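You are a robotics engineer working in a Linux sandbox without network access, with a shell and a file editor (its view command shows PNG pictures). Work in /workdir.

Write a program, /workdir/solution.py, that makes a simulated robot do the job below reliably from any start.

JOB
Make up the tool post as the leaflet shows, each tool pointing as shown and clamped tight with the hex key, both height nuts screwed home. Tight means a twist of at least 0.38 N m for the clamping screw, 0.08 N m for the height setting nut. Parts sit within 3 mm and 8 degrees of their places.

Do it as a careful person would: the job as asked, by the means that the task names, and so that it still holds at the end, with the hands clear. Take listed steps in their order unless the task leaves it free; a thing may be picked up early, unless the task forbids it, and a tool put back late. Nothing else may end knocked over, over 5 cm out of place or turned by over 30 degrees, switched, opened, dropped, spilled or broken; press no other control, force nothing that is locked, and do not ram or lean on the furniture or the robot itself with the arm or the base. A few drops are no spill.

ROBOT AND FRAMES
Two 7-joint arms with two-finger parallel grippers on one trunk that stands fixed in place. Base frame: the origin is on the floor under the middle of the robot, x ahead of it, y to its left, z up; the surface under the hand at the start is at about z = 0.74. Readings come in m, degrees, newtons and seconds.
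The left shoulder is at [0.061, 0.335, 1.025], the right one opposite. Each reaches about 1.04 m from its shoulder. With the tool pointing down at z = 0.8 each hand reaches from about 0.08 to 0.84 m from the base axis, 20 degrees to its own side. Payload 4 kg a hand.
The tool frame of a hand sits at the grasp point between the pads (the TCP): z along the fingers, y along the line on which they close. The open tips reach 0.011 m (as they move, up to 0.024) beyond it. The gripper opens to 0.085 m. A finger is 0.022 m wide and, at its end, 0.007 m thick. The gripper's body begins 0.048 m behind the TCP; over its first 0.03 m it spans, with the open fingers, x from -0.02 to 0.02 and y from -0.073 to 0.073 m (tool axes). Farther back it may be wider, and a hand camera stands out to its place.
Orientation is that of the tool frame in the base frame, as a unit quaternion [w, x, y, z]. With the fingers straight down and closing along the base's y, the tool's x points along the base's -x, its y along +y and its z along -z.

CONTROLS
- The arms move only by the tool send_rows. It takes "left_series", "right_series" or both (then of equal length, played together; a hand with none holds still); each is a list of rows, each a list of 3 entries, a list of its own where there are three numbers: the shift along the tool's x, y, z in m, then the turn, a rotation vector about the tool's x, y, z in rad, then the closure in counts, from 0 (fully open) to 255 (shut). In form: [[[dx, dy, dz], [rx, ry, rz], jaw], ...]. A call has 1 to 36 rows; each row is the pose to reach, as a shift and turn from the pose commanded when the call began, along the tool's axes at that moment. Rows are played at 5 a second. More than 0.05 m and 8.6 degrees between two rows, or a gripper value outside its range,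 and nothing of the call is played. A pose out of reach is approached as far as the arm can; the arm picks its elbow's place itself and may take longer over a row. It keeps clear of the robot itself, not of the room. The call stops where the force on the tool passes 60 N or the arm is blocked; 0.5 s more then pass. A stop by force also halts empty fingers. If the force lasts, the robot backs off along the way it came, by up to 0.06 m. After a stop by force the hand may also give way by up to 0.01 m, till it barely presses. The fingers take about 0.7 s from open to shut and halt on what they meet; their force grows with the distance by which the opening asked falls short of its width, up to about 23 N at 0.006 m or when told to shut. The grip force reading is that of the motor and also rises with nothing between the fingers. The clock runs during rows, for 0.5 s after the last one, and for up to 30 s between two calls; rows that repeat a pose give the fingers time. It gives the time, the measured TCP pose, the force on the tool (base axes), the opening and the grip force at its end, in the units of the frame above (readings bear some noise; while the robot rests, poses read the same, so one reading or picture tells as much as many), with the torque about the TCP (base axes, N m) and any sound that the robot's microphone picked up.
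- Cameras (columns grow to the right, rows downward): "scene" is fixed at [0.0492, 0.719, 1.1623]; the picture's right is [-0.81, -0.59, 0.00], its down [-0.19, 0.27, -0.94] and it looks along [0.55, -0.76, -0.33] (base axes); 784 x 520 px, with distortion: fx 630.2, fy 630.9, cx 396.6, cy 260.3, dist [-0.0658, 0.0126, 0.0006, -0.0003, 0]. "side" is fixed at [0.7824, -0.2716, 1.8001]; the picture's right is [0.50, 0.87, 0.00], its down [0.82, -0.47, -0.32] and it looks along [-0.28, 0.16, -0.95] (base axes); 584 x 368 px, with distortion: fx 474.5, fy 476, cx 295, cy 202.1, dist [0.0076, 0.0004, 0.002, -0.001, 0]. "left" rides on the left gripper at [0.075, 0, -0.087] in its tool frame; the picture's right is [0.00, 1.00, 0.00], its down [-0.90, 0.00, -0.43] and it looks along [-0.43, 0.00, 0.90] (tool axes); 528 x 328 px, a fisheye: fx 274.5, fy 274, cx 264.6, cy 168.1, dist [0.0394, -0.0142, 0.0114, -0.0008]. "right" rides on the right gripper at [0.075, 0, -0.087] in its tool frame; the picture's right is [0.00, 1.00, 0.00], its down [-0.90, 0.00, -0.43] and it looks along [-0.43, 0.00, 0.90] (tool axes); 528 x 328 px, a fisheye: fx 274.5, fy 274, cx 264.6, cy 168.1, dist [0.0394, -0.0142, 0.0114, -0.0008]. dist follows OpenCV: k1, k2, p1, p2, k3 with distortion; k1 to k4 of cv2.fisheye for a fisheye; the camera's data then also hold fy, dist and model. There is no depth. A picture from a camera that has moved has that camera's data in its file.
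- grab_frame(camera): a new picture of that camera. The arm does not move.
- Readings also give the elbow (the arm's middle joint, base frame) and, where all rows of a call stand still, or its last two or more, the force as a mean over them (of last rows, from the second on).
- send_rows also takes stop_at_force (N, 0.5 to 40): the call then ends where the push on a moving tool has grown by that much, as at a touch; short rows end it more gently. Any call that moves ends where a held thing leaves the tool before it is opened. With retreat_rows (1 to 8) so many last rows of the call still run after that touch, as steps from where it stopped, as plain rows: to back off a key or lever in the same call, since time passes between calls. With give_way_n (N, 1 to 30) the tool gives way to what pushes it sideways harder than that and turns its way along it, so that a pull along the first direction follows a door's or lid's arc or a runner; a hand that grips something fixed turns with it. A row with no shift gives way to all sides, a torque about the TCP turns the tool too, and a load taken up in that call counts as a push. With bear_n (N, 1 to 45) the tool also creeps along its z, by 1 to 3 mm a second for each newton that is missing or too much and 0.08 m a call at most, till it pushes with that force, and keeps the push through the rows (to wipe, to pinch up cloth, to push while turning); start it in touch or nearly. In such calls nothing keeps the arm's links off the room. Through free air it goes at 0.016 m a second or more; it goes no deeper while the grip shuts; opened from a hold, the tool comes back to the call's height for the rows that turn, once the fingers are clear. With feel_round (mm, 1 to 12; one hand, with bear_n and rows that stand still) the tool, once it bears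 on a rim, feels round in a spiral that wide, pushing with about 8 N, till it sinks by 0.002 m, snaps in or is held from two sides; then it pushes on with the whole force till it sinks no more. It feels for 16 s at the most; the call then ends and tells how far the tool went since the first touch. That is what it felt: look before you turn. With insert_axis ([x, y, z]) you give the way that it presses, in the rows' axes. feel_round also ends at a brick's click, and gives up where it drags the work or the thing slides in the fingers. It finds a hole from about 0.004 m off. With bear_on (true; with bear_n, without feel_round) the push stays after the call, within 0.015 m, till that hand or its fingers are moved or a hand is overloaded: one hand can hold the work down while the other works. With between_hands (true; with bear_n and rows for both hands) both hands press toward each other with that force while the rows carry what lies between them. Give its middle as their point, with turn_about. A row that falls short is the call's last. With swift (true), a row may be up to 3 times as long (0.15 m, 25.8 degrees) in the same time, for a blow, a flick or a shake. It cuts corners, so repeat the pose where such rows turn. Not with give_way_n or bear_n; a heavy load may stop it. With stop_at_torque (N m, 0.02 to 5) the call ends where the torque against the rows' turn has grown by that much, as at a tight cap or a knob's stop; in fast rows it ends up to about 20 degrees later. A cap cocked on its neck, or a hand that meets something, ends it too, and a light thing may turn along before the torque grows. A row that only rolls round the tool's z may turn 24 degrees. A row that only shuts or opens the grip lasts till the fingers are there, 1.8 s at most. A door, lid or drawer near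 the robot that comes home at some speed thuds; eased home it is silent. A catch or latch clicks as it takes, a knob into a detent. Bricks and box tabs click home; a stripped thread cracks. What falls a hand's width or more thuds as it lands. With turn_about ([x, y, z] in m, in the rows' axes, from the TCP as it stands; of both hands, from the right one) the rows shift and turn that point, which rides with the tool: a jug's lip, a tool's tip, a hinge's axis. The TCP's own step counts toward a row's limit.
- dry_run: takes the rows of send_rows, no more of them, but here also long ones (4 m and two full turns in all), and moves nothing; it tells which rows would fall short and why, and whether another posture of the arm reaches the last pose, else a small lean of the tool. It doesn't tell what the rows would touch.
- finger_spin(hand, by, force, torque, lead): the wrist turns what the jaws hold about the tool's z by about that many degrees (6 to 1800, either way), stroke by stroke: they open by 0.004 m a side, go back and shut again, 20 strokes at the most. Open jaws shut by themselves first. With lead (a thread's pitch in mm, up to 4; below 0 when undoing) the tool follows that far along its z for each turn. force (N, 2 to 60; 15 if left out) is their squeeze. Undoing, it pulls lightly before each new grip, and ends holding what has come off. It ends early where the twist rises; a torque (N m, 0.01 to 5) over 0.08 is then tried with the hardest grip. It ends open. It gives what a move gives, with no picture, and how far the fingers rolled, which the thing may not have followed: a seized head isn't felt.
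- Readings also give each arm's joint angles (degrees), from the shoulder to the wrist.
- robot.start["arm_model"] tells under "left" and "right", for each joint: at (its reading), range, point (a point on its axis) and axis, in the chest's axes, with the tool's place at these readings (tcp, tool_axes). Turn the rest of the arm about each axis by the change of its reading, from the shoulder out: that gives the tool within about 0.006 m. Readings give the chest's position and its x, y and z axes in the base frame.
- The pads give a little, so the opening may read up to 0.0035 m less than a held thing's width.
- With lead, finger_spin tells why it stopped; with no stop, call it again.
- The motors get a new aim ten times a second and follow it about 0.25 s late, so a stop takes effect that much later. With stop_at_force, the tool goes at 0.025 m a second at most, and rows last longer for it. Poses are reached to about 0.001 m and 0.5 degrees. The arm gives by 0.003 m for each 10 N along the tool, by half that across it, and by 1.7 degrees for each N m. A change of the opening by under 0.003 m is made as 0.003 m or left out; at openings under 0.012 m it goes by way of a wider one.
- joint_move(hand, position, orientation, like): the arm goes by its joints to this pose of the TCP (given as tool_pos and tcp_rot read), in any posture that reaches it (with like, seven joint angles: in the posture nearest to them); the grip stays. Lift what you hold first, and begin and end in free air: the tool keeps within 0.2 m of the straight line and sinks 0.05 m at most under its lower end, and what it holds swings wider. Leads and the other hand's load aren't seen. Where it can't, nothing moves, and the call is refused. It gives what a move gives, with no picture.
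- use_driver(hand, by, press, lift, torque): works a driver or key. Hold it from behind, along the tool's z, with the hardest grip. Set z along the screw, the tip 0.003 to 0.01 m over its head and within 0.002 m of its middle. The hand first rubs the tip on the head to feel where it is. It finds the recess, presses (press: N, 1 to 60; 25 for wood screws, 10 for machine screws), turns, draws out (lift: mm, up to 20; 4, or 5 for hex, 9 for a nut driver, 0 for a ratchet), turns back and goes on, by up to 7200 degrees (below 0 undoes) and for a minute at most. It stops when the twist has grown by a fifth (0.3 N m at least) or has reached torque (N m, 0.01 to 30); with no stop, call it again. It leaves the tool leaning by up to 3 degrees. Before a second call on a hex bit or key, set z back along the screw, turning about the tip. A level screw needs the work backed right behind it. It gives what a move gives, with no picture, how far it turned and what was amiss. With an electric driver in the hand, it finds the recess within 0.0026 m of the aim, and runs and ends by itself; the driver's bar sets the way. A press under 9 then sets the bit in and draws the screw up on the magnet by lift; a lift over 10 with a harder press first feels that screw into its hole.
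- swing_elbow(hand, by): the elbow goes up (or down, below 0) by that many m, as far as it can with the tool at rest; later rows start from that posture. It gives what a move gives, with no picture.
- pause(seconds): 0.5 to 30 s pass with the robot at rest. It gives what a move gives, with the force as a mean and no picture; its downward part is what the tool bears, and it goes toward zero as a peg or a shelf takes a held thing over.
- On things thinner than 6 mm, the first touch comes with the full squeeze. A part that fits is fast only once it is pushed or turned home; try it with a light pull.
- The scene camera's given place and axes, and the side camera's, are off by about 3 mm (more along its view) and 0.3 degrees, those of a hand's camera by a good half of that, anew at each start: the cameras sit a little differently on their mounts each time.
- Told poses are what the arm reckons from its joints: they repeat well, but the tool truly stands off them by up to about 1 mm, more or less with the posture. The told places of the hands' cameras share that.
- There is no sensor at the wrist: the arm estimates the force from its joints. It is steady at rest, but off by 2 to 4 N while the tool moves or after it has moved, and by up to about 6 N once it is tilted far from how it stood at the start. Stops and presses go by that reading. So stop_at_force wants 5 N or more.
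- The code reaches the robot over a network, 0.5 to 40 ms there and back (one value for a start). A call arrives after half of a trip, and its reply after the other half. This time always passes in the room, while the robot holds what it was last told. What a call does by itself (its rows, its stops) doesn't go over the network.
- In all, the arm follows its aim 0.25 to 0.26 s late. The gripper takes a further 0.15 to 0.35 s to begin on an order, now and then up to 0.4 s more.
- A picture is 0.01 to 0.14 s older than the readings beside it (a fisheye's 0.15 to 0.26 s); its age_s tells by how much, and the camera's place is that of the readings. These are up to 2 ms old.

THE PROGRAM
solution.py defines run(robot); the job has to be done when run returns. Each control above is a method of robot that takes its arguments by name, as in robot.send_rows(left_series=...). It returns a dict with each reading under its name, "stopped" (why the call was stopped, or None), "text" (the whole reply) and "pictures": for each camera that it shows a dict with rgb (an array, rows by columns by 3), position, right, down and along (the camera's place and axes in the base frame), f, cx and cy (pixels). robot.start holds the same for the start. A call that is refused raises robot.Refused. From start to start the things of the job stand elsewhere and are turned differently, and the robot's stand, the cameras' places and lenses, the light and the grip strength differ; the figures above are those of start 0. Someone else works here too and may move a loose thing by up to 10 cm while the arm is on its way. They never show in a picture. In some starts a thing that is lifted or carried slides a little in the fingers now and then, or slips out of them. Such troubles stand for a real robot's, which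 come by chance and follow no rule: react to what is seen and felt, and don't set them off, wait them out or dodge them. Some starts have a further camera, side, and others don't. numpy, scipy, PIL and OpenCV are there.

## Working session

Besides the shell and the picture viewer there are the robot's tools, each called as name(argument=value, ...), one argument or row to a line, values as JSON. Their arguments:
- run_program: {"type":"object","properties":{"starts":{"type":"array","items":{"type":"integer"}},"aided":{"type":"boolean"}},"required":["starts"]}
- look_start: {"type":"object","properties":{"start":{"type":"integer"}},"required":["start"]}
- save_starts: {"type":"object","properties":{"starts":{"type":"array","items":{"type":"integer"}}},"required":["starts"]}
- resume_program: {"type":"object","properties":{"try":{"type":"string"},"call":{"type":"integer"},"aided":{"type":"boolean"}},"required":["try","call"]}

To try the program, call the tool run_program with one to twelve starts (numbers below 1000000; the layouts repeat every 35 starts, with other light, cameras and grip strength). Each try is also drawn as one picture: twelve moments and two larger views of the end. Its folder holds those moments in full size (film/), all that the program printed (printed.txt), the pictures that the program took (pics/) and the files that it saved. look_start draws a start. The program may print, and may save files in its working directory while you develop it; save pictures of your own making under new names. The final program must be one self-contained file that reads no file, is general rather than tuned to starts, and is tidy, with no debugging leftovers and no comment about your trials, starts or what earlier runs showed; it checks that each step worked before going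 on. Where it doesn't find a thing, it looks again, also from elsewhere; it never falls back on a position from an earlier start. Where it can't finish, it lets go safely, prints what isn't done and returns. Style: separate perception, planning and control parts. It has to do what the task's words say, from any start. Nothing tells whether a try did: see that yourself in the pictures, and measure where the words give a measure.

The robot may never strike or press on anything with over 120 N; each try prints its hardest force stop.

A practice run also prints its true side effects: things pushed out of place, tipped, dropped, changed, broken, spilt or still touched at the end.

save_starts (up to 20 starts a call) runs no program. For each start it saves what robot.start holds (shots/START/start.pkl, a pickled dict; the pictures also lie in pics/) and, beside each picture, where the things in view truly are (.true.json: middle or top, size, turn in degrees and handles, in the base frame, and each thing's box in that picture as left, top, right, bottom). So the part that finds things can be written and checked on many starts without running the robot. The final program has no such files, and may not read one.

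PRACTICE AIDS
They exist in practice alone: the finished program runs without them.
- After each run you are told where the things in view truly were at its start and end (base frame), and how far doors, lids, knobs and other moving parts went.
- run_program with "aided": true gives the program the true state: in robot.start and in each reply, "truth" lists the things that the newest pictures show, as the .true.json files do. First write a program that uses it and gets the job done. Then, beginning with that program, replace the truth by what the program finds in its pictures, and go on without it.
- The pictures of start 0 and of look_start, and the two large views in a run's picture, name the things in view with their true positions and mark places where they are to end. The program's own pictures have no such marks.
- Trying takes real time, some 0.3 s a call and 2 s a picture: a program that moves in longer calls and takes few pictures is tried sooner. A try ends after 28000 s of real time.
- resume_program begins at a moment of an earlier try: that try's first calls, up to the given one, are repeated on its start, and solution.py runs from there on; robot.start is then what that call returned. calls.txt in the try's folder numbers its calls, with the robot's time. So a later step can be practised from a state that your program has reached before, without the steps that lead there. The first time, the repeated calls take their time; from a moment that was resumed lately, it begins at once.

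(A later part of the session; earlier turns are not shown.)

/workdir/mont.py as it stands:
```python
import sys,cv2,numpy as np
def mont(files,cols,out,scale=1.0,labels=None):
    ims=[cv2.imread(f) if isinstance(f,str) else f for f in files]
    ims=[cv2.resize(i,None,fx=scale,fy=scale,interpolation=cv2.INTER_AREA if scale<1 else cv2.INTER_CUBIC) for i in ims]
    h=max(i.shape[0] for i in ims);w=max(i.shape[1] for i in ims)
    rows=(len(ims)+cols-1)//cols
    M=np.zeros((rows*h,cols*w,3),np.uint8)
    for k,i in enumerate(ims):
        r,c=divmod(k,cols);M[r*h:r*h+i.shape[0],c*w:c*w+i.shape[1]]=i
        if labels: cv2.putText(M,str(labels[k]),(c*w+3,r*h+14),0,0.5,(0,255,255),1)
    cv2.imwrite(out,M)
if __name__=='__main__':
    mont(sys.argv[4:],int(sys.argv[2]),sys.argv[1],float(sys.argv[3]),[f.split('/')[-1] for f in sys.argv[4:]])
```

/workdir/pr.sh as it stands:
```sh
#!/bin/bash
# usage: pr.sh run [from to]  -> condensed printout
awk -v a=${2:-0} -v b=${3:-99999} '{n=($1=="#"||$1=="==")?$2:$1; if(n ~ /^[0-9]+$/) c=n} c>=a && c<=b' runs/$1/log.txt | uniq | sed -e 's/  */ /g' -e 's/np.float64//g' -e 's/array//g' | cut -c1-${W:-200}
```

```bash
cd /workdir; cat src/80_fitting*
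```

```text
# ======================================================================================================
# The job
# ======================================================================================================

class Seat:
    """The place of a part in the block's frame, as the leaflet shows it; a turn by `period` degrees leaves it the same."""

    def __init__(self, kind, side, position, yaw=0, period=360):
        self.kind, self.side = kind, side
        self.poses = [pose(np.array(position) * MM, rot(Z, yaw + more)) for more in range(0, 360, period)]
        self.T = self.poses[0]
        row = '' if kind is not SCREWS else 'far ' if position[0] > 0 else 'near '
        self.name = f'the {row}{"left" if side > 0 else "right"} {kind.name}'


SEATS = [*[Seat(PLUNGERS, side, (0, side * 41, 46), -90 * side) for side in BOTH],
         *[Seat(SPINDLES, side, (0, side * 21, 48), 30, 60) for side in BOTH],
         *[Seat(HOLDERS, side, (0, side * 60, 30.3), 90 * side) for side in BOTH],
         *[Seat(TOOLS, side, (side * 8, side * 67.3, 39), 90 - 90 * side) for side in BOTH],
         *[Seat(SCREWS, side, (x, side * 68.5, 52), 0, 30) for side in BOTH for x in (26, -26)],
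         *[Seat(NUTS, side, (0, side * 56, 76.5), 0, 30) for side in BOTH]]
SCREW_SEATS = [seat for seat in SEATS if seat.kind is SCREWS]

HOLDER_TOP = 30.3 + HOLDER_HEIGHT
SCREW_SINK, NUT_SINK, THREAD = 0.0075, 0.0073, 1.25    # how far each runs down its thread; the pitch in millimetres


class Fitter(Porter):
    """Putting each kind of part in its seat."""

    def place(self, seat):
        return self.world.block.T @ seat.T

    def fetch(self, seat, leads=None, height=0.0):
        """Get hold of a part for a seat; gives the arm, and the pose in the block's frame that the part is to take."""
        part = self.spare(seat.kind, self.place(seat)[:3, 3] + seat.side * 0.2 * Y)
        block = self.world.block.T
        step = self.bring(part, Goal([shifted(block @ T, height * Z) for T in seat.poses], leads or fitting_leads(seat.kind)))
        return step.arm, shifted(inverse(block) @ step.T, -height * Z)

    def line_up(self, arm, T):
        """Bring the held part to a pose in the block's frame, and take a last look at both."""
        self.go(arm, arm.carrying(self.world.block.T @ T))
        view = arm.look()
        self.sight(view)
        self.gauge(arm, view)

    def insert(self, arm, T, out, mouth, depth, spiral, play=0.0015):
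        """Slide the held part towards the pose T, against the direction `out` (both in the block's frame).

        It meets its hole at the distance `mouth` from there, and has to get to the distance `depth`.
        """
        self.line_up(arm, shifted(T, (mouth + 0.009) * out))
        place, out = self.world.block.T @ T, self.world.block.T[:3, :3] @ out
        start = arm.carrying(shifted(place, (mouth + 0.003) * out))
        arm.glide(start, step=0.005, rest=2)

        def short():
            return (arm.held.T - place)[:3, 3] @ out - depth

        arm.move(-short() * out, step=0.003, stop_at_force=7)
        note('insert', (inverse(self.world.block.T) @ arm.held.T)[:3, 3] / MM, short() / MM)
        for _ in range(2):
            if short() > play:
                arm.play([arm.T] * 10, bear_n=8, feel_round=spiral, insert_axis=(-out @ arm.T[:3, :3]).tolist())
                note('felt', (inverse(self.world.block.T) @ arm.held.T)[:3, 3] / MM, short() / MM)
            if short() > play:
                arm.push(shifted(arm.T, -short() * out), 10)
        if short() > play:
            arm.move((mouth + 0.009 - depth - short()) * out, step=0.004)
            raise Trouble(f'the {arm.held.kind.name} did not go in')

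    def let_go(self, arm, seat, T, slack=SLACK):
        part = arm.held
        arm.release(slack)
        part.seat, part.T = seat, self.world.block.T @ T
        return part

    def examine(self, arm, part, shift_mm, facing=None, shape=None, spot=None):
        """Look at a fitted part, or at that `shape` of it; gives the view, and its shift from the seat in the block's frame."""
        views = self.close_views(arm, part.middle if spot is None else apply(part.T, spot), 1, 0.16, facing)
        if not views:
            raise Trouble(f'the {part.kind.name} cannot be looked at')
        self.sight(views[0])
        body = Body(shape or part.shape, part.T)
        refit(body, views, shift_mm, 1, self.world.bodies([part]), (6, 4, 2.5, 1.5), slack=0.1)
        part.T, part.match = body.T, body.match
        error = (inverse(self.world.block.T) @ part.T - part.seat.T)[:3, 3]
        note('examine', error / MM, part.match, view=views[0], bodies=[body, *self.world.bodies([part])])
        return views[0], error

    def fitted(self, seat):
        return next((part for part in self.world.parts if part.seat is seat), None)

    def fit_plunger(self, seat):
        out = seat.side * Y
        if not self.fitted(seat):
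            arm, T = self.fetch(seat)
            self.insert(arm, T, out, 0.02, 0.012, 3, play=0.002)
            self.let_go(arm, seat, T)
            arm.move(self.world.block.T[:3, :3] @ out * 0.022)
        self.press_flush(self.fitted(seat))

    def press_flush(self, plunger):
        """Push a plunger home with the side of the shut fingers, and see that it fills its hole."""
        block, side = self.world.block.T, plunger.seat.side
        out, face = side * block[:3, 1], apply(block, np.array([0, side * 50.9, 48]) * MM)
        arm = self.arm_near(face)
        goal = self.upright(arm, face + 0.032 * out, 0, [heading(out), heading(-out)])
        self.go(arm, goal, 0.0)
        proud = arm.push(shifted(goal, -0.023 * out), 8) - 0.002
        note('flush', proud / MM, arm.force)
        arm.glide(goal, step=0.01)
        plunger.T = self.place(plunger.seat)
        view, _ = self.examine(arm, plunger, 0.3, out)
        warmth = view.sample(view.tint, view.project(apply(plunger.T, PLUNGER_FACE))[None])[0, :, 1].mean()
        note('warmth', warmth)
        if warmth < 0.25:
            raise Missing(plunger)
        if proud > 0.0015:
            raise Trouble('the plunger stands proud')

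    def fit_spindle(self, seat):
        if not self.fitted(seat):
            arm, T = self.fetch(seat)
            self.insert(arm, T, Z, 0.0276, arm.grasp.lead[2, 3], 3, play=0.002)
            on_flats = arm.width < 0.0145
            self.let_go(arm, seat, T)
            arm.move(0.03 * Z)
        else:
            arm, on_flats = self.arm_near(self.place(seat)[:3, 3]), False
        spindle = self.fitted(seat)
        self.examine(arm, spindle, 1)
        if spindle.match < 0.3:
            raise Missing(spindle)
        if not on_flats:
            self.square_up(spindle)

    def square_up(self, spindle):
        """Feel for the flats of a spindle's head, and turn them as the leaflet shows."""
        place = self.place(spindle.seat)
        arm = self.arm_near(place[:3, 3])
        square = self.upright(arm, apply(place, 0.037 * Z), 0.021, [heading(place[:3, 0]) + a for a in range(0, 360, 60)], [spindle])
        self.go(arm, shifted(square, 0.02 * Z), 0.021)
        arm.push(square, 10)
        for turn in (0, 16, -16, 30, 8, -8, 23, -23):
            arm.glide(turned(square, rot(Z, turn), square[:3, 3]))
            arm.set_jaw(SHUT)
            on_flats = 0.012 < arm.width < 0.0146
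            note('square', turn, arm.width / MM)
            if on_flats:
                arm.glide(square, turn=4, rest=2)
            arm.set_jaw(jaw_for(0.021))
            if on_flats:
                break
        arm.move(0.02 * Z)
        if not on_flats:
            raise Trouble('the spindle could not be turned square')

    def fit_holder(self, seat):
        if not self.fitted(seat):
            arm, T = self.fetch(seat)
            self.insert(arm, T, Z, 0.0457, 0.006, 3, play=0.003)
            self.let_go(arm, seat, T, 0.01)
            arm.move(0.02 * Z)
        stud = apply(self.place(seat), np.array([STUD_X, 0, 55]) * MM)
        height = self.feel_height(self.arm_near(stud), stud, 12)
        if height < -0.003:
            raise Missing(self.fitted(seat))
        if height > 0.002:
            raise Trouble('the holder has not slid home')

    def fit_tool(self, seat):
        if not self.fitted(seat):
            self.slot_tool(seat)
        tool = self.fitted(seat)
        arm = self.arm_near(self.place(seat)[:3, 3])
        for beyond in (-MM, 0.0, MM):
            self.nudge_tool(arm, tool, beyond)
            view, error = self.examine(arm, tool, (2.5, 1.5, 0.3), Z, TOOL_ENDS, INSERT[0])
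            note('insert shows', insert_shows(tool, [view], ()))
            if tool.match < 0.3 or insert_shows(tool, [view], ()) < 0:
                raise Missing(tool)
            if np.linalg.norm(error) < 0.0022:
                return
        raise Trouble('the tool does not lie in its place')

    def bed_tool(self, arm, T):
        """Press the held tool on its holder's top, which lays it level in the fingers and tells how high it hangs."""
        along = arm.grasp.point[0] * X
        bed = pose(np.array([-30, np.sign(T[1, 3]) * 71, HOLDER_TOP]) * MM, T[:3, :3]) @ pose(-along)
        self.go(arm, self.world.block.T @ shifted(bed, 0.035 * Z) @ arm.grasp.T)
        view = arm.look()
        self.sight(view)
        self.gauge(arm, view)
        bed = self.world.block.T @ bed
        slid = apply(arm.grasp.T @ arm.grip, arm.grasp.point)[0] - along[0]
        arm.glide(shifted(bed @ arm.grasp.T, 0.012 * Z), step=0.008)
        left = arm.push(shifted(bed @ arm.grasp.T, -0.004 * Z), 8, step=0.003)
        note('bed', left / MM - 4, slid / MM, arm.force)
        rise = arm.T[2, 3] - (bed @ arm.grasp.T)[2, 3]
        arm.grip = arm.first_grip = inverse(arm.grasp.T) @ pose([slid, 0, -rise])
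        arm.move(0.004 * Z, step=0.002)
        if not 0.002 < left < 0.009:
            arm.move(0.03 * Z)
            self.lay_aside(arm.held)
            raise Trouble('the tool has slid in the fingers')
        return slid

    def slot_tool(self, seat):
        """Swing a tool sideways into its slot, held towards the end that faces the robot; that end goes in first."""
        end = -seat.side
        arm, T = self.fetch(seat, {g: lead for g, lead in fitting_leads(TOOLS).items() if g.point[0] * end > 0})
        slid = self.bed_tool(arm, T)
        lead = shifted(arm.grasp.lead, slid * X)
        pivot = (0.042 * end - 0.008 - lead[0, 3]) * X

        def aside(out, yaw, rise=0.0):
            swung = shifted(lead @ turned(np.eye(4), rot(Z, -end * yaw), pivot), np.array([0, out, rise]) * MM)
            return arm.carrying(self.world.block.T @ T @ swung)

        width, clear = arm.width, aside(21, 8, 32)
        arm.glide(clear, step=0.008, turn=3)
        for rise in (0, 0.9, -0.9):
            arm.glide(aside(19, 8, rise), step=0.008, rest=2)
            left = arm.push(aside(9, 8, rise), 9)
            if left < 0.002:
                left = arm.push(aside(-0.3, -0.7, rise), 9)
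            note('slot', rise, left / MM, (inverse(self.world.block.T) @ arm.held.T)[:3, 3] / MM, arm.width / MM, arm.force)
            if arm.distance(aside(-0.3, -0.7, rise)) < 0.002 and arm.width < width + 0.0006:
                self.let_go(arm, seat, T @ pose(lead[0, 3] * X))
                arm.move(0.035 * Z)
                return
            arm.glide(aside(19, 8, rise), step=0.005)
        arm.glide(clear, step=0.008)
        raise Trouble('the tool did not go into its slot')

    def nudge_tool(self, arm, tool, beyond):
        """Push a tool along its slot, away from the robot, to its place or a little beyond.

        Its square end is pushed with the shut fingers; its point is caught in a gap between them.
        """
        block, seat = self.world.block.T, tool.seat
        end, y, gap = (-46.0, 68.3, 0.0) if seat.side > 0 else (-56.8, -67.3, 0.005)
        behind = max(0.0, (seat.T - inverse(block) @ tool.T)[0, 3])
        edge = block @ pose(np.array([end, y, 44]) * MM + beyond * X, rot(Y, -10) @ DOWN) @ pose(np.array([11, 0, -tip_reach(0)]) * MM)
        goal, back = min([edge, edge @ pose(rotation=rot(Z, 180))], key=arm.reach.strain), -(behind + 0.011) * block[:3, 0]
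        self.go(arm, shifted(goal, back + 0.02 * Z), gap)
        if arm.push(shifted(goal, back), 10, step=0.01) < 0.003:
            arm.push(goal, 10)
            tool.T = shifted(self.place(seat), (arm.T - goal)[:3, 3] @ block[:3, 0] * block[:3, 0])
        note('nudged', (arm.T - goal)[:3, 3] / MM, arm.force, arm.width / MM)
        arm.play([shifted(arm.T, -0.008 * block[:3, 0] + z * Z) for z in (0, 0.01, 0.025)])

    def fit_screw(self, seat):
        height = None
        if not self.fitted(seat):
            arm, T = self.fetch(seat, height=SCREW_SINK + MM)
            self.insert(arm, T, Z, 0.0157, SCREW_SINK - MM, 2.5, play=0.003)
            self.let_go(arm, seat, T)
            height = SCREW_SINK
        self.run_down(self.fitted(seat), height, 0.0045, lead=1.0)

    def fit_nut(self, seat):
        height = None
        if not self.fitted(seat):
            arm, T = self.fetch(seat, height=NUT_SINK)
            self.start_nut(arm, T)
            self.let_go(arm, seat, T)
            height = NUT_SINK - MM
        self.run_down(self.fitted(seat), height, 0.007, lead=THREAD, torque=0.17)

    def start_nut(self, arm, T):
        """Set the held nut on its stud and turn it until the thread holds against a light pull."""
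        self.line_up(arm, shifted(T, 0.02 * Z))
        place = self.world.block.T @ T
        for _ in range(3):
            goal = arm.carrying(shifted(place, (NUT_SINK + 0.005) * Z))
            arm.glide(goal, step=0.005)
            arm.play([turned(goal, rot(Z, turn), place[:3, 3]) for turn in np.linspace(0, arm.roll + 150, 36)[1:]])
            arm.move(-0.007 * Z, step=0.002, stop_at_force=6)
            start = arm.T
            arm.play([shifted(turned(start, rot(Z, -8 * k), place[:3, 3]), 1.3 * MM * max(0.0, 1 - k / 18) * level(50 * k))
                      for k in range(1, 37)], bear_n=5)
            seated, before = arm.T, arm.force
            arm.move(0.004 * Z, step=0.001, stop_at_force=7)
            rise = arm.T[2, 3] - seated[2, 3]
            note('nut', (inverse(self.world.block.T) @ seated @ arm.grip)[:3, 3] / MM, rise / MM, before, arm.force)
            if rise < 0.003:
                return
            arm.move(0.012 * Z)
            self.gauge(arm)
        raise Trouble('the nut did not catch its thread')

    def run_down(self, part, height, depth, **options):
        """Spin a screw or a nut down with the finger tips, `depth` below its top, until it bears.

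        `height` is how far it has to go, if that is known.
        """
        width, length = GRASPS[part.kind][0].width + SLACK, part.shape.corners[:, 2].max()
        for _ in range(4):
            top, stopped = apply(self.place(part.seat), length * Z), None
            arm = self.arm_near(top)
            if height is not None:
                grip = self.upright(arm, top + (height - depth) * Z, width, but=[part])
                there = [a for a in self.arms if angle(a.T[:3, 2], -Z) < 5 and a.distance(grip) < 0.004]
                if there:
                    arm = there[0]
                else:
                    self.go(arm, shifted(grip, 0.02 * Z), width)
                    self.sight(arm.look())
                    top, before = apply(self.place(part.seat), length * Z), top
                    arm.push(shifted(grip, top - before), 8)
                stopped = any(arm.twirl(1500, **options) for _ in range(4))
                arm.move(0.02 * Z)
            height = self.feel_height(arm, top)
            if height < -0.003:
                raise Missing(part)
            if stopped and height < 0.0015:
                return
        raise Trouble(f'the {part.kind.name} did not run down its thread')
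```

```bash
cd /workdir; cat src/84_key* src/86_shove* src/90_job*; cat devhooks.py t30.py
```

```text
KEY_DOWN = pose(rotation=rot(Y, 90)) @ pose([-0.0327, 0, -0.0917])    # the key, standing on its short end
SOCKET_DEPTH, LEVER = 0.0047, 0.055
TIGHT = 0.7    # N m on the key; well over what is asked for, as the arm feels it only roughly


class Tightener(Fitter):
    """Work with the hex key."""

    key_home = None

    def head(self, seat):
        return apply(self.place(seat), 0.028 * Z)

    def key_poses(self, seat, height):
        return [pose(self.head(seat) + height * Z, rot(Z, yaw)) @ KEY_DOWN for yaw in range(0, 360, 15)]

    def can_drive(self, arm, seat, shift=0.0):
        return arm.reach.slack(pose(self.head(seat) + 0.065 * Z + shift, DOWN)) > 0.011

    def take_key(self, arm, seat):
        key = self.spare(KEYS, self.head(seat))
        if self.other(arm).held is key and self.other(arm).grasp is GRASPS[KEYS][0]:
            self.return_key()
        if self.key_home is None:
            self.inspect(self.arm_near(key.middle), key)
            self.key_home = key.T
        self.bring(key, Goal(self.key_poses(seat, 0.005), fitting_leads(KEYS), arm))

    def return_key(self):
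        key = self.spare(KEYS, self.world.block.middle)
        if self.key_home is None:
            return
        if key not in self.loose() or np.linalg.norm(key.middle - apply(self.key_home, KEY.middle)) > 0.02:
            step = self.bring(key, Goal([self.key_home], resting_leads(KEYS)))
            self.put_down(step.arm, step.T)
        self.inspect(self.arm_near(key.middle), key)
        if np.linalg.norm(key.middle - apply(self.key_home, KEY.middle)) > 0.02:
            raise Trouble('the key does not lie in its place')

    def tighten(self, seat):
        """Each screw falls to the arm that is nearer to the block if that one reaches it, so the key seldom changes hands."""
        arm = self.arm_near(self.world.home[:3, 3])
        if not all(self.can_drive(arm, s) for s in SCREW_SEATS if s.side == seat.side):
            arm = self.arm_near(self.head(seat))
        self.take_key(arm, seat)
        self.engage(arm, seat)
        key, axis = arm.held, self.head(seat)
        arm.glide(turned(arm.T, rot(Z, 4), axis), turn=2, rest=2)
        self.stand_key(arm, axis)
        tool = key.T @ arm.grasp.T
        self.grip_key(arm, key, turned(tool, rot(tool[:3, 1], -math.degrees(LEVER / 0.27)), axis + 0.3 * Z))
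        twist = self.wrench(arm, axis)
        self.stand_key(arm, axis)
        self.withdraw_key(arm, key, axis)
        if twist < TIGHT:
            raise Trouble('the key did not get the screw tight')

    def engage(self, arm, seat):
        """Get the key's short end into a screw, and turn as far as a grip on the key's bend can."""
        tools = [T @ arm.grasp.T for T in self.key_poses(seat, 0.02)]
        tool = tools[np.argmin(abs(arm.reach.posture(tools)[2] + 75))]
        self.go(arm, tool)
        view = arm.look()
        self.sight(view)
        self.gauge(arm, view)
        tip = apply(arm.held.T @ inverse(KEY_DOWN), np.zeros(3))
        if np.linalg.norm(apply(inverse(arm.T), tip)[:2]) > 0.005:
            self.return_key()
            raise Trouble('the key has turned in the fingers')
        arm.move(self.head(seat) + 0.005 * Z - tip, step=0.005, rest=2)
        stopped = arm.call('use_driver', hand=arm.side, by=1800, press=10, lift=5, torque=0.6)['stopped'] or ''
        sunk = self.head(seat) - apply(arm.held.T @ inverse(KEY_DOWN), np.zeros(3))
        note('driven', sunk / MM, arm.roll, arm.force, arm.width / MM)
        if 'twist' not in stopped or sunk[2] < 0.4 * SOCKET_DEPTH or np.linalg.norm(sunk[:2]) > 0.005:
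            arm.move(0.02 * Z, step=0.004)
            raise Trouble('the key did not get into the screw')

    def stand_key(self, arm, axis):
        """Let go of the key, which stays standing in its screw."""
        key = arm.held
        key.T = pose(axis - SOCKET_DEPTH * Z, rot(Z, heading(np.cross(arm.T[:3, 1], -Z)))) @ KEY_DOWN
        arm.release()

    def grip_key(self, arm, key, tool):
        arm.glide(tool, step=0.01, rest=2)
        taken = arm.take(key, GRASPS[KEYS][0])
        note('key grip', arm.width / MM, arm.force)
        if not taken:
            arm.release()
            arm.move(0.03 * Z)
            raise Missing(key)

    def withdraw_key(self, arm, key, axis):
        """See how the key leans in its screw, take it squarely by the bend again, and draw it out."""
        arm.move(0.025 * Z)
        tip, across = axis - SOCKET_DEPTH * Z, key.T[:3, 1]
        views = [view for sign in BOTH for view in self.close_views(arm, key.middle, 1, 0.16, unit(sign * across + 0.3 * Z))]
        fits = [Part(KEYS, turned(key.T, rot(Z, yaw) @ rot(across, lean), tip)) for yaw in (-6, 0, 6) for lean in (0, -4)]
        for fit in fits:
            refit(fit, views, 1.5, 2, self.world.bodies([key]), (6, 4, 2.5, 1.5))
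        best = max(fits, key=lambda fit: fit.match)
        note('standing', (apply(best.T @ inverse(KEY_DOWN), np.zeros(3)) - tip) / MM, np.degrees(rotvec((inverse(key.T) @ best.T)[:3, :3])), best.match, view=views[0], bodies=[best])
        key.T, tip = best.T, apply(best.T @ inverse(KEY_DOWN), np.zeros(3))
        if best.match < SEEN:
            raise Missing(key)
        tool = key.T @ GRASPS[KEYS][0].T
        tool = turned(tool, spin(swing(tool[:3, 1], tool[:3, 1] * [1, 1, 0])), tool[:3, 3])
        self.go(arm, shifted(tool, 0.03 * Z), 0.018)
        self.grip_key(arm, key, tool)
        arm.grip = arm.first_grip = inverse(arm.grasp.T)
        arm.glide(turned(arm.T, spin(swing(arm.T[:3, 2], -Z)), tip), turn=1.5)
        for turn in (0, 3, -6, 3):
            arm.glide(turned(arm.T, rot(Z, turn), tip), turn=2)
            if not arm.move(0.012 * Z, step=0.002, stop_at_force=9):
                break
        arm.move(0.012 * Z)

    def wrench(self, arm, axis):
        """Turn the key by its long arm until the screw holds against it; gives the twist that was felt."""
        start, width, idle = arm.T, arm.width, arm.force
        for turn in range(2, 76, 2):
            arm.glide(turned(start, rot(Z, -turn), axis), turn=1.5, rest=2)
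            pried = np.clip((arm.width - width) / 0.0015, 0, 1)
            twist = np.cross(arm.T[:3, 3] - axis, arm.force - idle)[2] + pried * 0.018 * arm.reading('grasp_force')
            note('wrench', turn, twist, arm.force - idle, arm.width / MM, arm.reading('moment')[2])
            if twist > TIGHT or arm.roll > 172 or np.linalg.norm((arm.force - idle)[:2]) > 18:
                break
        for _ in range(8):
            arm.glide(turned(arm.T, rot(Z, 3), axis), turn=2, rest=2)
            note('ease', np.cross(arm.T[:3, 3] - axis, arm.force - idle)[2], arm.force - idle, arm.width / MM)
            if np.cross(arm.T[:3, 3] - axis, arm.force - idle)[2] < 0.12:
                break
        return twist


class Mover(Tightener):
    """Drawing the block within reach of an upright hand, and putting it back."""

    rest_home = None

    def shove(self, body, face, distance, width, tilt, depth=0.0):
        """Slide a body along the x axis of `face` with two fingers, which bear on it at that pose `depth` above their tips."""
        way = np.sign(distance)
        bearing = pose(np.array([-11 * way, 0, tip_reach(width / MM)]) * MM - depth * Z)
        touch = face @ pose(rotation=rot(Y, -tilt) @ DOWN) @ inverse(bearing)
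        back, terrain = -way * 0.008 * face[:3, 0], self.terrain([body])
        choices = [(arm, shifted(touch @ pose(rotation=rot(Z, turn)), back)) for arm in self.arms for turn in (0, 180)]
        arm, start = min(choices, key=lambda choice: min(terrain.crowding(choice[1], width), 20) + sum(
            choice[0].reach.strain(shifted(choice[1], shift)) for shift in (0.03 * Z, distance * face[:3, 0])))
        self.go(arm, shifted(start, 0.03 * Z), width)
        if arm.push(start, 10, step=0.01) > 0.003:
            arm.move(0.03 * Z)
            raise Trouble(f'something is in the way of the hand by the {body.shape.name}')
        arm.glide(shifted(start, distance * face[:3, 0] - back), step=0.004, rest=5)
        note('shoved', arm.force, (arm.T - start)[:3, 3] / MM, distance / MM)
        moved = (arm.T - start)[:3, 3] @ face[:3, 0] - way * 0.008
        arm.move(2 * back + 0.004 * Z, step=0.005)
        arm.move(0.04 * Z)
        return arm, shifted(body.T, moved * face[:3, 0])

    def shove_block(self, distance):
        world = self.world
        face = world.block.T @ pose(np.array([41.9, 0, BLOCK_TOP] if distance < 0 else [-41.9, 0, 52]) * MM)
        arm, T = self.shove(world.block, face, distance, 0.05, 22, 0.022 * (distance < 0))
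        world.move_block(T)
        self.find_block_again(T[:3, 3])

    def shove_rest(self, distance):
        """Slide the key's rest, with the key on it, square to its long sides."""
        world, rest = self.world, self.world.rest
        across = rest.T @ pose(rotation=rot(Z, 90 * np.sign(rest.T[0, 1])))
        arm, T = self.shove(rest, across @ pose([-0.035 * np.sign(distance), 0, 0.003]), distance, 0.05, 0)
        for part in self.loose():
            if overlap(part, rest) > -0.003:
                part.T = T @ inverse(rest.T) @ part.T
        rest.T = T
        refit(rest, self.close_views(arm, rest.middle, 2, 0.22), (4, 4, 0.1), (0, 0, 3), world.bodies([rest]), (9, 6, 3, 1.5))
        note('rest', (rest.T - T)[:3, 3] / MM, rest.match)

    def shortfall(self):
        """By how much the block stands too far off."""
        for pull in np.arange(0, 0.2, 0.003):
            shift = -pull * self.world.block.T[:3, 0]
            if all(any(self.can_drive(arm, seat, shift) for arm in self.arms) for seat in SCREW_SEATS):
                return pull
        raise Trouble('the block is out of reach')

    def draw_in(self):
        world = self.world
        for _ in range(3):
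            if not self.shortfall():
                return
            pull = max(self.shortfall() + 0.008, 0.02)
            zone = [Body(BLOCK, world.block.T @ pose(-d * X)) for d in np.arange(pull + 0.015, -0.03, -0.02)]
            push = self.rest_shift(zone[0])
            if push:
                zone += [Body(REST, shifted(world.rest.T, d * X)) for d in (-push - 0.01, 0.03)]
            for part in self.loose():
                if part.kind is not KEYS and not outside(apply(part.T, part.shape.skin), zone, 0.01).all():
                    self.lay_aside(part, zone)
            if push:
                self.rest_home = world.rest.T if self.rest_home is None else self.rest_home
                self.shove_rest(-push)
            self.shove_block(-pull)
        raise Trouble('the block did not come within reach')

    def rest_shift(self, block):
        """How far the key's rest has to give way to the block."""
        rest = self.world.rest
        if rest is None:
            return 0.0
        corners = apply(inverse(block.T) @ rest.T, REST.skin)
        reach = corners[abs(corners[:, 1]) < 0.09, 0].max(initial=-1) + 0.06
        room = apply(rest.T, REST.corners)[:, 0].min() - self.world.front + 0.015
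        return min(reach + 0.005, room) if reach > 0.008 else 0.0

    def push_back(self):
        world = self.world
        for _ in range(3):
            distance = (inverse(world.block.T) @ world.home)[0, 3]
            if distance < 0.02:
                break
            self.shove_block(distance)
        if self.rest_home is not None and np.linalg.norm((self.rest_home - world.rest.T)[:3, 3]) > 0.02:
            self.shove_rest(np.linalg.norm((self.rest_home - world.rest.T)[:3, 3]))


class Job(Mover):
    """The leaflet's steps in their order, each tried again when it goes wrong."""

    def steps(self):
        fit = {PLUNGERS: self.fit_plunger, SPINDLES: self.fit_spindle, HOLDERS: self.fit_holder, TOOLS: self.fit_tool,
               SCREWS: self.fit_screw, NUTS: self.fit_nut}
        fitting = [(f'fit {seat.name}', functools.partial(fit[seat.kind], seat)) for seat in SEATS]
        return [('find the things', self.survey), ('draw the block within reach', self.draw_in), *fitting[:-2],
                *[(f'tighten {seat.name}', functools.partial(self.tighten, seat)) for seat in SCREW_SEATS],
                ('put the key back', self.return_key), *fitting[-2:], ('put the block back', self.push_back)]

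    def attempt(self, name, action, tries=7):
        """Tells whether the action got done."""
        trouble = None
        for failures in range(tries):
            note('STEP', name, failures, job=self)
            try:
                if trouble:
                    self.recover(trouble, failures)
                action()
                return True
            except Trouble as error:
                print(f'{name}: {error}')
                trouble = error
        return False

    def recover(self, trouble, failures):
        world = self.world
        if isinstance(trouble, Missing):
            part = trouble.part
            world.parts = [p for p in world.parts if p is not part]
            self.search_near(part.middle, 0.13)
            return
        held = [arm.held for arm in self.arms if arm.held and arm.held.kind is not KEYS]
        if failures % 3 == 0 and world.home is not None:
            for part in held:
                self.lay_aside(part)
            self.search_all()

    def let_be(self):
        """Put down whatever is held, and take both hands away."""
        for arm in self.arms:
            if arm.held:
                self.attempt('put down what is held', self.return_key if arm.held.kind is KEYS else
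                             functools.partial(self.lay_aside, arm.held), 2)
        for arm in self.arms:
            self.attempt(f'take the {arm.side} hand away', functools.partial(self.park, arm), 2)

    def carry_out(self, first=0):
        steps = self.steps()[first:]
        while steps and self.attempt(*steps[0]):
            steps.pop(0)
        self.let_be()
        print('Not done: ' + ', '.join(name for name, _ in steps) if steps else 'The tool post is made up.')


def run(robot):
    Job(robot).carry_out()


import pickle, time, os, re
np.set_printoptions(precision=2, suppress=True, linewidth=200)
_call = Arm.call
import builtins
LOG = None
def print(*a, **k):
    global LOG
    if 'dev.py' in __import__('sys').argv[0] or __import__('os').getcwd() == '/workdir': return builtins.print(*a, **k)
    LOG = LOG or open('log.txt', 'w')
    k['flush'] = True; builtins.print(*a, **k, file=LOG)
    if isinstance(a[0], str) and not a[0].startswith((' ', '==')): builtins.print(CALLS[0], *[str(v)[:150] for v in a], flush=True)
def verdict(job):
    if job.world.home is None or 'truth' not in job.robot.start: return
    seen = {}
    for arm in job.arms:
        try: views = job.close_views(arm, job.world.block.middle, 1, 0.26)
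        except Trouble: continue
        for v in views:
            for t in v.truth or []: seen[t['name'], tuple(np.round(t['centre'], 2))] = t
    job.let_be()
    block = [t for t in seen.values() if 'block' in t['name']]
    spindles = [t for t in seen.values() if 'spindle' in t['name'] and abs(t['centre'][2] - 0.81) < 0.01]
    B = job.world.block.T
    if block: B = pose([*block[0]['centre'][:2], BENCH], B[:3, :3])
    elif len(spindles) == 2: B = pose([*np.mean([t['centre'][:2] for t in spindles], 0), BENCH], B[:3, :3])
    out = []
    for seat in SEATS[2:]:
        c = apply(B @ seat.T, seat.kind.shape.corners); c = (c.min(0) + c.max(0)) / 2
        ts = [t for t in seen.values() if seat.kind.name in t['name'] and ('holder' in t['name']) == (seat.kind is HOLDERS) and 'board' not in t['name']]
        t = min(ts, key=lambda t: np.linalg.norm(t['centre'] - c), default=None)
        if t is None: out.append(seat.name[4:] + ' unseen'); continue
        d = (t['centre'] - c) @ B[:3, :3] / MM
        turn = 0 if seat.kind.round else min(abs(wrap(t['yaw'] - heading((B @ T)[:3, 0]) - {TOOLS: 90}.get(seat.kind, 0))) for T in seat.poses) if seat.kind is not SPINDLES else abs((t['yaw'] - heading(B[:3, 0])) % 60 - 30)
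        if np.linalg.norm(d) > 2.2 or turn > 5 or t['tilt'] > 3: out.append('%s %s turn %d tilt %d' % (seat.name[4:], np.round(d, 1), turn, t['tilt']))
    print('VERDICT', 'fine' if not out else out, 'wall', round(time.time() - T0))
SHOTS = []
CALLS = [0]
T0 = time.time()
def look(self, name=''):
    r = self.robot.grab_frame(camera=self.side); pic = r['pictures'][self.side]
    CALLS[0] += 1
    pickle.dump({'pic': pic, 'side': self.side, 'T': self.T, 'width': self.width, 'name': name, 'mount': self.mount}, open('s%04d.pkl' % CALLS[0], 'wb'))
    v = self.view(pic); v.number = CALLS[0]; v.truth = r.get('truth')
    return v
def call(self, control, **a):
    CALLS[0] += 1
    try:
        return _call(self, control, **a)
    except Trouble as e:
        if 'refused' in str(e): CALLS[0] -= 1
        raise
    finally:
        r = self.readings
        ex = [l for l in r['text'].split('\n') if l and not l.startswith(('left_', 'right_', 'chest', 't:')) and 'joints allow' not in l]
        ex = [l.split('; the commanded')[0].replace('the force on the tool changed by as much as was asked', 'force') for l in ex]
        if ex: print('  #', CALLS[0], r.get('t'), control, ex, self.force)
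Arm.look, Arm.call = look, call
GLOBALS = {'block': BLOCK, 'rest': REST, 'leaflet': LEAFLET, 'L': BOARDS[1], 'R': BOARDS[-1], **{'shape ' + k.name: k.shape for k in KINDS}, **{'kind ' + k.name: k for k in KINDS},
           **{s.name: s for s in SEATS}, **{f'grasp {k.name} {i}': g for k in KINDS for i, g in enumerate(GRASPS[k])}}
CLASSES = {c.__name__: c for c in (Job, Arm, World, Body, Part, Reach)}
def save(job, name, step=None):
    ids = {id(v): k for k, v in GLOBALS.items()}; ids[id(job.robot)] = 'robot'; ids.update({id(c): 'class ' + n for n, c in CLASSES.items()}); ids[id(job.arms[0].readings)] = 'readings'
    class P(pickle.Pickler):
        def persistent_id(self, o): return 'view' if isinstance(o, View) else ids.get(id(o))
    with open(name + '.state', 'wb') as f: P(f).dump((job, CALLS[0], step, {k: v for k, v in job.arms[0].readings.items() if k not in ('pictures', 'truth')}))
def restore(robot, path):
    readings = {}
    class U(pickle.Unpickler):
        def persistent_load(self, k): return {'robot': robot, 'view': None, 'readings': readings}[k] if k in ('robot', 'view', 'readings') else CLASSES[k[6:]] if k.startswith('class ') else GLOBALS[k]
    job, CALLS[0], step, old = U(open('/workdir/runs/' + path + '.state', 'rb')).load()
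    readings.update(old)
    if robot: readings.update(robot.start)
    for p in job.world.parts: p.views = []
    job.step = step
    return job
def resume(robot, path, last=None):
    job = restore(robot, path)
    names = [n for n, _ in job.steps()]
    if last:
        steps = job.steps()[:names.index(last) + 1]; job.steps = lambda: steps
    job.carry_out(names.index(job.step))
    if not last: verdict(job)
def show(view, bodies, name, half=None, size=400):
    uv = view.project(apply(bodies[0].T, bodies[0].shape.corners)); c = (uv.min(0) + uv.max(0)) / 2; h = half or max((uv.max(0) - uv.min(0)).max() / 2 * 1.5, 30)
    s = size / 2 / h; M = np.array([[s, 0, size / 2 - s * c[0]], [0, s, size / 2 - s * c[1]]])
    im = cv2.warpAffine(view.rgb[:, :, ::-1].copy(), M, (size, size), flags=cv2.INTER_CUBIC); im = (255 * (im / 255.) ** 0.7).astype(np.uint8)
    for b in bodies[:1] + [b for b in bodies[1:] if np.linalg.norm(b.middle - bodies[0].middle) < 0.12]:
        t = Trace(b, view, 2, [o for o in bodies if o is not b])
        for p, k in zip(t.pixels, t.match()): cv2.circle(im, tuple(np.round((s * (p - c) + size / 2) * 16).astype(int).tolist()), 14, (0, int(255 * k), int(255 * (1 - k))), -1, cv2.LINE_AA, 4)
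    cv2.putText(im, '%d %s' % (CALLS[0], name), (3, 14), 0, 0.5, (0, 255, 255), 1)
    cv2.imwrite('o%04d_%s.jpg' % (CALLS[0], name.replace(' ', '_')), im)
def desc(steps): return ' | '.join('%s %s g%d tilt%d'%(s.action,s.arm.side[0],[k for k in GRASPS.values() if s.grasp in k][0].index(s.grasp),angle((s.T@s.grasp.T)[:3,2],-Z))+(' @%s'%np.round(s.T[:3,3],2) if s.action in('put','pass') else '') for s in steps)
def note(name, *values, view=None, bodies=(), steps=None, job=None):
    if job:
        print('==', CALLS[0], *values, 't', job.arms[0].readings['t'], 'wall', round(time.time() - T0), 'cpu', round(time.process_time()), flush=True)
        steps = vars(job).pop('steps', None)
        if values[0] in dict(job.steps()): save(job, 'c%04d' % CALLS[0], values[0])
        if steps: job.steps = steps
        return
    if view is not None and getattr(view, 'truth', None) and name != 'block':
        b = bodies[0]; c = apply(b.T, b.shape.corners); c = (c.min(0) + c.max(0)) / 2
        ts = [t for t in view.truth if {'ends': 'tool'}.get(b.shape.name, b.shape.name) in t['name'] and ('holder' in t['name']) == (b.shape.name == 'holder') and 'board' not in t['name']]
        if ts:
            t = min(ts, key=lambda t: np.linalg.norm(t['centre'] - c))
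            values = (*values, 'TRUE', (t['centre'] - c) / MM, 'yaw', t['yaw'], round(heading(b.T[:3, 0])), 'tilt', t['tilt'], round(angle(b.T[:3, 2], Z), 1))
    print('  ', CALLS[0], name, *[round(float(v), 2) if isinstance(v, (float, np.floating)) else v for v in values], desc(steps) if steps else '', flush=True)
    if view is not None: show(view, bodies, name)
def truth(arm, name, radius=0.12):
    r = arm.robot.grab_frame(camera=arm.side); CALLS[0] += 1
    for t in r.get('truth') or []:
        if name in t['name'] and np.linalg.norm(np.array(t['centre'][:2]) - arm.T[:2, 3]) < radius: print('   truth', t['name'], t['centre'], t['yaw'], t['tilt'])
def nearest(w, kind, xy):
    return min((p for p in w.parts if p.kind is kind), key=lambda p: np.linalg.norm(p.middle[:2] - xy))
def rel(crew, T): return (inverse(crew.world.block.T) @ T)[:3, 3] / MM
def at(crew, x, y, z, yaw=0): return crew.world.block.T @ pose(np.array([x, y, z]) * MM, rot(Z, yaw))
exec(open('/workdir/dev.py').read())
exec(open('/workdir/devhooks.py').read())
def shot(run,n):
    d=pickle.load(open(f'/workdir/runs/{run}/s%04d.pkl'%n,'rb')); v=View(d['pic'],d['mount'],[Body(finger_screen(round(d['width']/MM)),d['T'])]); v.tool=d['T']; v.side=d['side']; return v
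```

```bash
cd /workdir; ./pr.sh 039_start2 335 460; cat dev.py | head -60
```

```text
 338 slot 0 0.71 [-33.16 -67.55 40.19] 12.0 [-0.3 -2.3 -1.3] 
 346 nudged [0.35 0.14 0.63] [-0.3 0.3 2.7] 4.8 
 350 block [-0.22 -0.34 0. ] 0.72 
 350 examine [-0.8 -0.3 0. ] 0.75 TRUE [0.82 0.62 1.59] yaw -90.0 179 tilt 0 0.1 
 350 insert shows 0.9 
== 350 fit the far left screw 0 t 686.5 wall 1327 cpu 187
 350 plan screw 2.36 pick l g8 tilt0 | place l g8 tilt81
 359 inspect screw [0.1 0.43 0.07] 0.41 TRUE [ 0.49 -2.35 -1.83] yaw 13.0 138 tilt 81 82.0 
fit the far left screw: a screw is not where it should be
== 359 fit the far left screw 1 t 705.1 wall 1340 cpu 189
 378 found [] {'screw': 1} 
 378 plan screw 4.06 pick l g4 tilt29 | place l g4 tilt51
 385 inspect screw [-0.44 -0.53 0.44] 0.41 TRUE [ 0.18 -2.6 -1.84] yaw 66.0 -1 tilt 81 82.0 
fit the far left screw: a screw is not where it should be
== 385 fit the far left screw 2 t 747.5 wall 1380 cpu 197
 404 found [('screw', ([582.82, 370.57, 745.41]), (0.47))] {'screw': 1} 
 404 plan screw 4.1 pick l g4 tilt30 | place l g4 tilt51
 411 inspect screw [-0.06 -0.1 0.06] 0.5 TRUE [ 0.01 -2.23 -1.84] yaw 66.0 4 tilt 81 82.0 
 411 plan screw 4.31 pick l g6 tilt14 | place l g6 tilt66
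 414 hover [ 0.31 0.52 -0.01] 0.51 TRUE [-0.33 -2.69 -1.83] yaw 66.0 -175 tilt 81 82.0 
 416 took 12.9 13.0 27.4 
 418 slid? 0.61 0.64 
 418 gauge [-0.76 -0.65 -0.02] [-0.1 0.39 -0.47] 0.61 TRUE [-0.06 -2.35 -1.68] yaw 63.0 -175 tilt 80 81.6 
 418 plan screw 0.16 place l g6 tilt66
 422 block [-0.3 -0.47 0. ] 0.73 
 422 gauge [-0.71 0.82 -0.13] [-0.01 0.43 -0.08] 0.75 TRUE [-0.28 -0.6 0.94] yaw -75.0 90 tilt 1 0.3 
 424 insert [26.78 68.63 59.45] 0.95 
 429 block [ 0.13 -0.24 0. ] 0.69 
 # 431 895.9 finger_spin ['fingers rolled: 940.0', 'strokes: 6'] [-0.6 -1.2 -0.7]
 # 432 966.9 finger_spin ['fingers rolled: 920.0', 'strokes: 6'] [-0.4 -0.6 -1. ]
 # 433 1015.1 finger_spin ['fingers rolled: 344.0', 'strokes: 5', 'stopped: it turns too hard, or the strokes slip, at about 0.29 N m'] [-0.9 -1.9 -1.5]
 438 height 0.07 [-2.2 -0.4 6. ] 
== 439 fit the near left screw 0 t 1024.3 wall 1590 cpu 210
 439 plan screw inf 
fit the near left screw: there is no way to take hold of the screw
== 439 fit the near left screw 1 t 1024.3 wall 1591 cpu 210
 439 plan screw inf 
fit the near left screw: there is no way to take hold of the screw
== 439 fit the near left screw 2 t 1024.3 wall 1591 cpu 211
 439 plan screw inf 
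fit the near left screw: there is no way to take hold of the screw
== 439 fit the near left screw 3 t 1024.3 wall 1592 cpu 211
import pickle,sys,glob,json,time,inspect
from mont import mont
for f in sorted(glob.glob('/workdir/src/[0-9]*.py')): exec(compile(open(f).read(),f,'exec'))
np.set_printoptions(precision=4,suppress=True,linewidth=160)
def q2R(q): return Rotation.from_quat([q[1], q[2], q[3], q[0]]).as_matrix()
def V(f,mount=np.eye(4)): return View(pickle.load(open(f,'rb'))['pic'],mount)
def rect(v,o,ex,ey,xr,yr,ppm=6,gamma=0.6,grid=10):
    xs=np.arange(xr[0]*ppm,xr[1]*ppm)/ppm; ys=np.arange(yr[1]*ppm,yr[0]*ppm,-1)/ppm
    P=np.array(o)+xs[None,:,None]*1e-3*np.array(ex)+ys[:,None,None]*1e-3*np.array(ey)
    uv=v.project(P).astype(np.float32)
    im=cv2.remap(v.rgb[:,:,::-1].copy(),uv[...,0],uv[...,1],cv2.INTER_CUBIC)
    im=(255*(im/255.)**gamma).astype(np.uint8); g=im.copy()
    for x in range(-300,300,grid):
        if xr[0]<=x<xr[1]:
            c=int((x-xr[0])*ppm); g[:,c]=(0,0,255) if x==0 else (0,255,0); cv2.putText(im,str(x),(c+1,im.shape[0]-3),0,0.35,(0,0,255),1)
        if yr[0]<x<=yr[1]:
            c=int((yr[1]-x)*ppm); g[c]=(0,0,255) if x==0 else (0,255,0); cv2.putText(im,str(x),(1,c-2),0,0.35,(0,0,255),1)
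    return cv2.addWeighted(im,0.75,g,0.25,0)
def overlay(v,bodies,size=400,focus=None,gamma=0.7,pad=1.25,half=None):
    focus=bodies[0] if focus is None else focus
    uv=v.project(apply(focus.T,focus.shape.corners)); c=(uv.min(0)+uv.max(0))/2; h=half or max((uv.max(0)-uv.min(0)).max()/2*pad,20)
    s=size/2/h; M=np.array([[s,0,size/2-s*c[0]],[0,s,size/2-s*c[1]]])
    im=cv2.warpAffine(v.rgb[:,:,::-1].copy(),M,(size,size),flags=cv2.INTER_CUBIC); im=(255*(im/255.)**gamma).astype(np.uint8)
    for b in bodies:
        t=Trace(b,v,2,[o for o in bodies if o is not b]); m=t.match()
        for p,k in zip(t.pixels,m): cv2.circle(im,tuple(np.round((s*(p-c)+size/2)*16).astype(int).tolist()),16,(0,int(255*k),int(255*(1-k))),-1,cv2.LINE_AA,4)
    return im
def truth(i):
    T={}
    for f in glob.glob(f'/workdir/shots/{i%35}/pics/*.true.json'):
        for t in json.load(open(f))['things']: T[(t['name'],tuple(t['centre']))]=t
    return list(T.values())
```

```bash
cd /workdir; ./pr.sh 039_start11 335 570 | head -120; nproc; free -g
```

```text
 337 slot 0 0.61 [-33.49 -67.22 40.8 ] 12.0 [ 2. 0.6 -0.5] 
 343 nudged [0.16 0.48 0.26] [1.1 0.3 0.6] 4.3 
 347 block [-0.06 0.34 -0. ] 0.76 
 347 examine [-0.72 -1.05 0. ] 0.74 TRUE [1.52 1.34 1.47] yaw -89.0 180 tilt 0 0.2 
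 347 insert shows 0.9 
== 347 fit the far left screw 0 t 650.6 wall 1316 cpu 195
 347 plan screw 1.44 pick l g4 tilt28 | place l g4 tilt51
 356 inspect screw [ 0.36 -1.22 0.3 ] 0.39 TRUE [-2.89 1.9 -1.83] yaw 166.0 38 tilt 81 82.0 
fit the far left screw: a screw is not where it should be
== 356 fit the far left screw 1 t 669.1 wall 1330 cpu 197
 375 found [('screw', ([620.12, 260.47, 753.7 ]), (0.57))] {} 
 375 plan screw 1.38 pick l g4 tilt27 | place l g4 tilt51
 382 inspect screw [-0.7 -0.06 0.67] 0.39 TRUE [-0.39 -0.47 -1.73] yaw 166.0 95 tilt 81 82.0 
fit the far left screw: a screw is not where it should be
== 382 fit the far left screw 2 t 707.0 wall 1364 cpu 203
 401 found [('screw', ([620.11, 260.11, 754.11]), (0.55))] {} 
 401 plan screw 1.4 pick l g4 tilt29 | place l g4 tilt51
 408 inspect screw [-0.96 0.56 0.35] 0.44 TRUE [-0.09 -0.75 -1.83] yaw 166.0 43 tilt 81 82.0 
 408 plan screw 1.47 pick l g4 tilt30 | place l g4 tilt51
 412 hover [ 0.15 0.21 -0. ] 0.63 TRUE [-0.88 -0.28 -1.83] yaw 166.0 -138 tilt 81 82.0 
 414 took 12.7 13.0 41.6 
 416 slid? 0.57 0.66 
 416 gauge [-0.12 0.95 -0.02] [0.04 0.09 0.1 ] 0.57 TRUE [-1.31 0.15 -2.02] yaw 164.0 -139 tilt 80 81.8 
 416 plan screw 0.06 place l g4 tilt51
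 420 block [ 0.74 -0.92 0. ] 0.64 
 420 gauge [ 0.54 -0.71 0.13] [-0.22 0.1 -0.55] 0.69 TRUE [0.03 0.53 0.39] yaw 74.0 90 tilt 2 0.3 
 422 insert [26.32 68.55 60.58] 2.08 
 427 block [ 0.62 -0.01 -0. ] 0.68 
 # 429 857.0 finger_spin ['fingers rolled: 950.0', 'strokes: 6'] [ 1.3 0.4 -0.7]
 # 430 928.1 finger_spin ['fingers rolled: 910.0', 'strokes: 6'] [ 0.8 1.1 -1.1]
 # 431 983.3 finger_spin ['fingers rolled: 295.0', 'strokes: 6', 'stopped: it turns too hard, or the strokes slip, at about 0.37 N m'] [ 1.5 0.6 -0.9]
 436 height 1.04 [-1.7 2.3 6.1] 
== 437 fit the near left screw 0 t 992.6 wall 1594 cpu 212
 437 plan screw 1.46 pick l g4 tilt29 | place l g4 tilt51
 445 inspect screw [-1.16 0.1 0.16] 0.4 TRUE [-1.24 0.26 -1.84] yaw -124.0 70 tilt 80 82.0 
fit the near left screw: a screw is not where it should be
== 445 fit the near left screw 1 t 1004.7 wall 1604 cpu 213
 464 found [('screw', ([582.76, 436.56, 745.98]), (0.47))] {} 
 464 plan screw 1.46 pick l g4 tilt29 | place l g4 tilt51
 471 inspect screw [-1.16 0.88 -0.51] 0.47 TRUE [-0.73 -0.3 -1.84] yaw -124.0 55 tilt 80 82.0 
 471 plan screw 1.46 pick l g4 tilt30 | place l g4 tilt51
 475 hover [-0.34 -0.19 0.02] 0.53 TRUE [-1.09 0.42 -1.86] yaw -124.0 -124 tilt 80 82.0 
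 477 took 13.2 13.0 41.6 
 479 slid? 0.61 0.7 
 479 gauge [-0.2 0.42 0.05] [-0.06 0.35 -0.15] 0.61 TRUE [-0.63 0.67 -1.82] yaw -136.0 -124 tilt 81 82.1 
 479 plan screw 0.14 place l g4 tilt51
 483 block [-0.08 -0.31 0. ] 0.68 
 483 gauge [ 1.02 -0.05 0.15] [-0.12 0.27 -0.3 ] 0.69 TRUE [-0.13 0.87 1.01] yaw 88.0 90 tilt 2 0.7 
 485 insert [-26.18 68.28 60.6 ] 2.1 
 490 block [-0.09 0.23 -0. ] 0.65 
 # 492 1138.9 finger_spin ['fingers rolled: 790.0', 'strokes: 5'] [ 0.4 1. -0.1]
 # 493 1210.3 finger_spin ['fingers rolled: 900.0', 'strokes: 6'] [ 1.5 1.2 -1. ]
 # 494 1277.8 finger_spin ['fingers rolled: 482.0', 'strokes: 7', 'stopped: it turns too hard, or the strokes slip, at about 0.38 N m'] [ 0.9 -1.4 -1.5]
 # 498 1285.1 send_rows ['stopped in row 7 (left hand): force'] [ 1.1 1.5 -0.1]
 # 499 1286.5 send_rows ['stopped in row 2 (left hand): force'] [ 2. 0.2 -0.1]
 499 height 0.96 [ 2. 0.2 -0.1] 
== 500 fit the far right screw 0 t 1287.7 wall 1840 cpu 222
 500 plan screw 8.0 pick r g14 tilt0 | put r g14 tilt0 @[ 0.65 -0.36 0.74] | pick r g2 tilt45 | place r g2 tilt37
 509 inspect screw [ 0.73 -0.34 0.2 ] 0.48 TRUE [ 1.27 1.36 -1.81] yaw 7.0 -117 tilt 81 82.0 
 509 plan screw 7.97 pick r g14 tilt0 | put r g14 tilt0 @[ 0.65 -0.36 0.74] | pick r g2 tilt45 | place r g2 tilt37
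 512 hover [-0.58 0.59 0.03] 0.58 TRUE [ 1.73 0.88 -1.84] yaw 7.0 66 tilt 81 82.0 
 514 took 28.8 28.3 41.7 
 516 gauge [ 0.54 0.81 -0. ] [ 0.36 -0.04 -0.57] 0.71 TRUE [ 1.7 1.13 -1.99] yaw -1.0 67 tilt 83 82.4 
 516 plan screw 5.94 put r g14 tilt0 @[ 0.65 -0.36 0.74] | pick r g2 tilt45 | place r g2 tilt37
 520 gauge [ 0.4 -0.19 0.07] [-0.21 0.03 0.45] 0.76 TRUE [ 0.17 0.52 -2.2 ] yaw 25.0 91 tilt 82 81.9 
 524 plan screw 0.94 pick r g2 tilt45 | place r g2 tilt37
 531 inspect screw [-0.58 0.7 -0.03] 0.44 TRUE [ 0.9 0.5 -1.82] yaw 32.0 88 tilt 81 82.0 
 531 plan screw 0.94 pick r g2 tilt44 | place r g2 tilt37
 535 hover [ 0. -0.96 -0.1 ] 0.63 TRUE [ 1.14 1.46 -1.72] yaw 32.0 89 tilt 81 82.0 
 537 took 12.7 13.0 41.6 
 539 slid? 0.62 0.68 
 539 gauge [-0.18 0.02 -0.13] [-0.02 -0.07 -0.03] 0.62 TRUE [ 0.86 1.22 -1.93] yaw 32.0 89 tilt 81 82.1 
 539 plan screw 0.01 place r g2 tilt37
 543 block [-1.4 0.77 -0. ] 0.78 
 543 gauge [-0.52 -0.8 0.06] [0.07 0.16 0.1 ] 0.66 TRUE [ 1.09 0.99 -0.58] yaw -105.0 -90 tilt 1 0.3 
 545 insert [ 26.55 -68.32 60.99] 2.49 
 550 block [-0.08 0.46 0. ] 0.72 
 # 552 1441.4 finger_spin ['fingers rolled: 1000.0', 'strokes: 6'] [ 1.6 -1.1 2.3]
 # 553 1512.3 finger_spin ['fingers rolled: 900.0', 'strokes: 6'] [ 0.1 -1.2 2. ]
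 # 554 1564.8 finger_spin ['fingers rolled: 283.0', 'strokes: 6', 'stopped: it turns too hard, or the strokes slip, at about 0.43 N m'] [ 1. -0.7 1.6]
 # 558 1571.9 send_rows ['stopped in row 7 (right hand): force'] [ 0.8 -1.1 1.7]
 559 height 0.25 [ 0.6 -1.8 6.8] 
== 560 fit the near right screw 0 t 1574.2 wall 2081 cpu 227
 560 plan screw inf 
fit the near right screw: there is no way to take hold of the screw
== 560 fit the near right screw 1 t 1574.2 wall 2081 cpu 227
 560 plan screw inf 
fit the near right screw: there is no way to take hold of the screw
== 560 fit the near right screw 2 t 1574.2 wall 2081 cpu 227
 560 plan screw inf 
fit the near right screw: there is no way to take hold of the screw
== 560 fit the near right screw 3 t 1574.2 wall 2081 cpu 228
2
               total        used        free      shared  buff/cache   available
Mem:               3           0           3           0           0           3
Swap:              0           0           0
```

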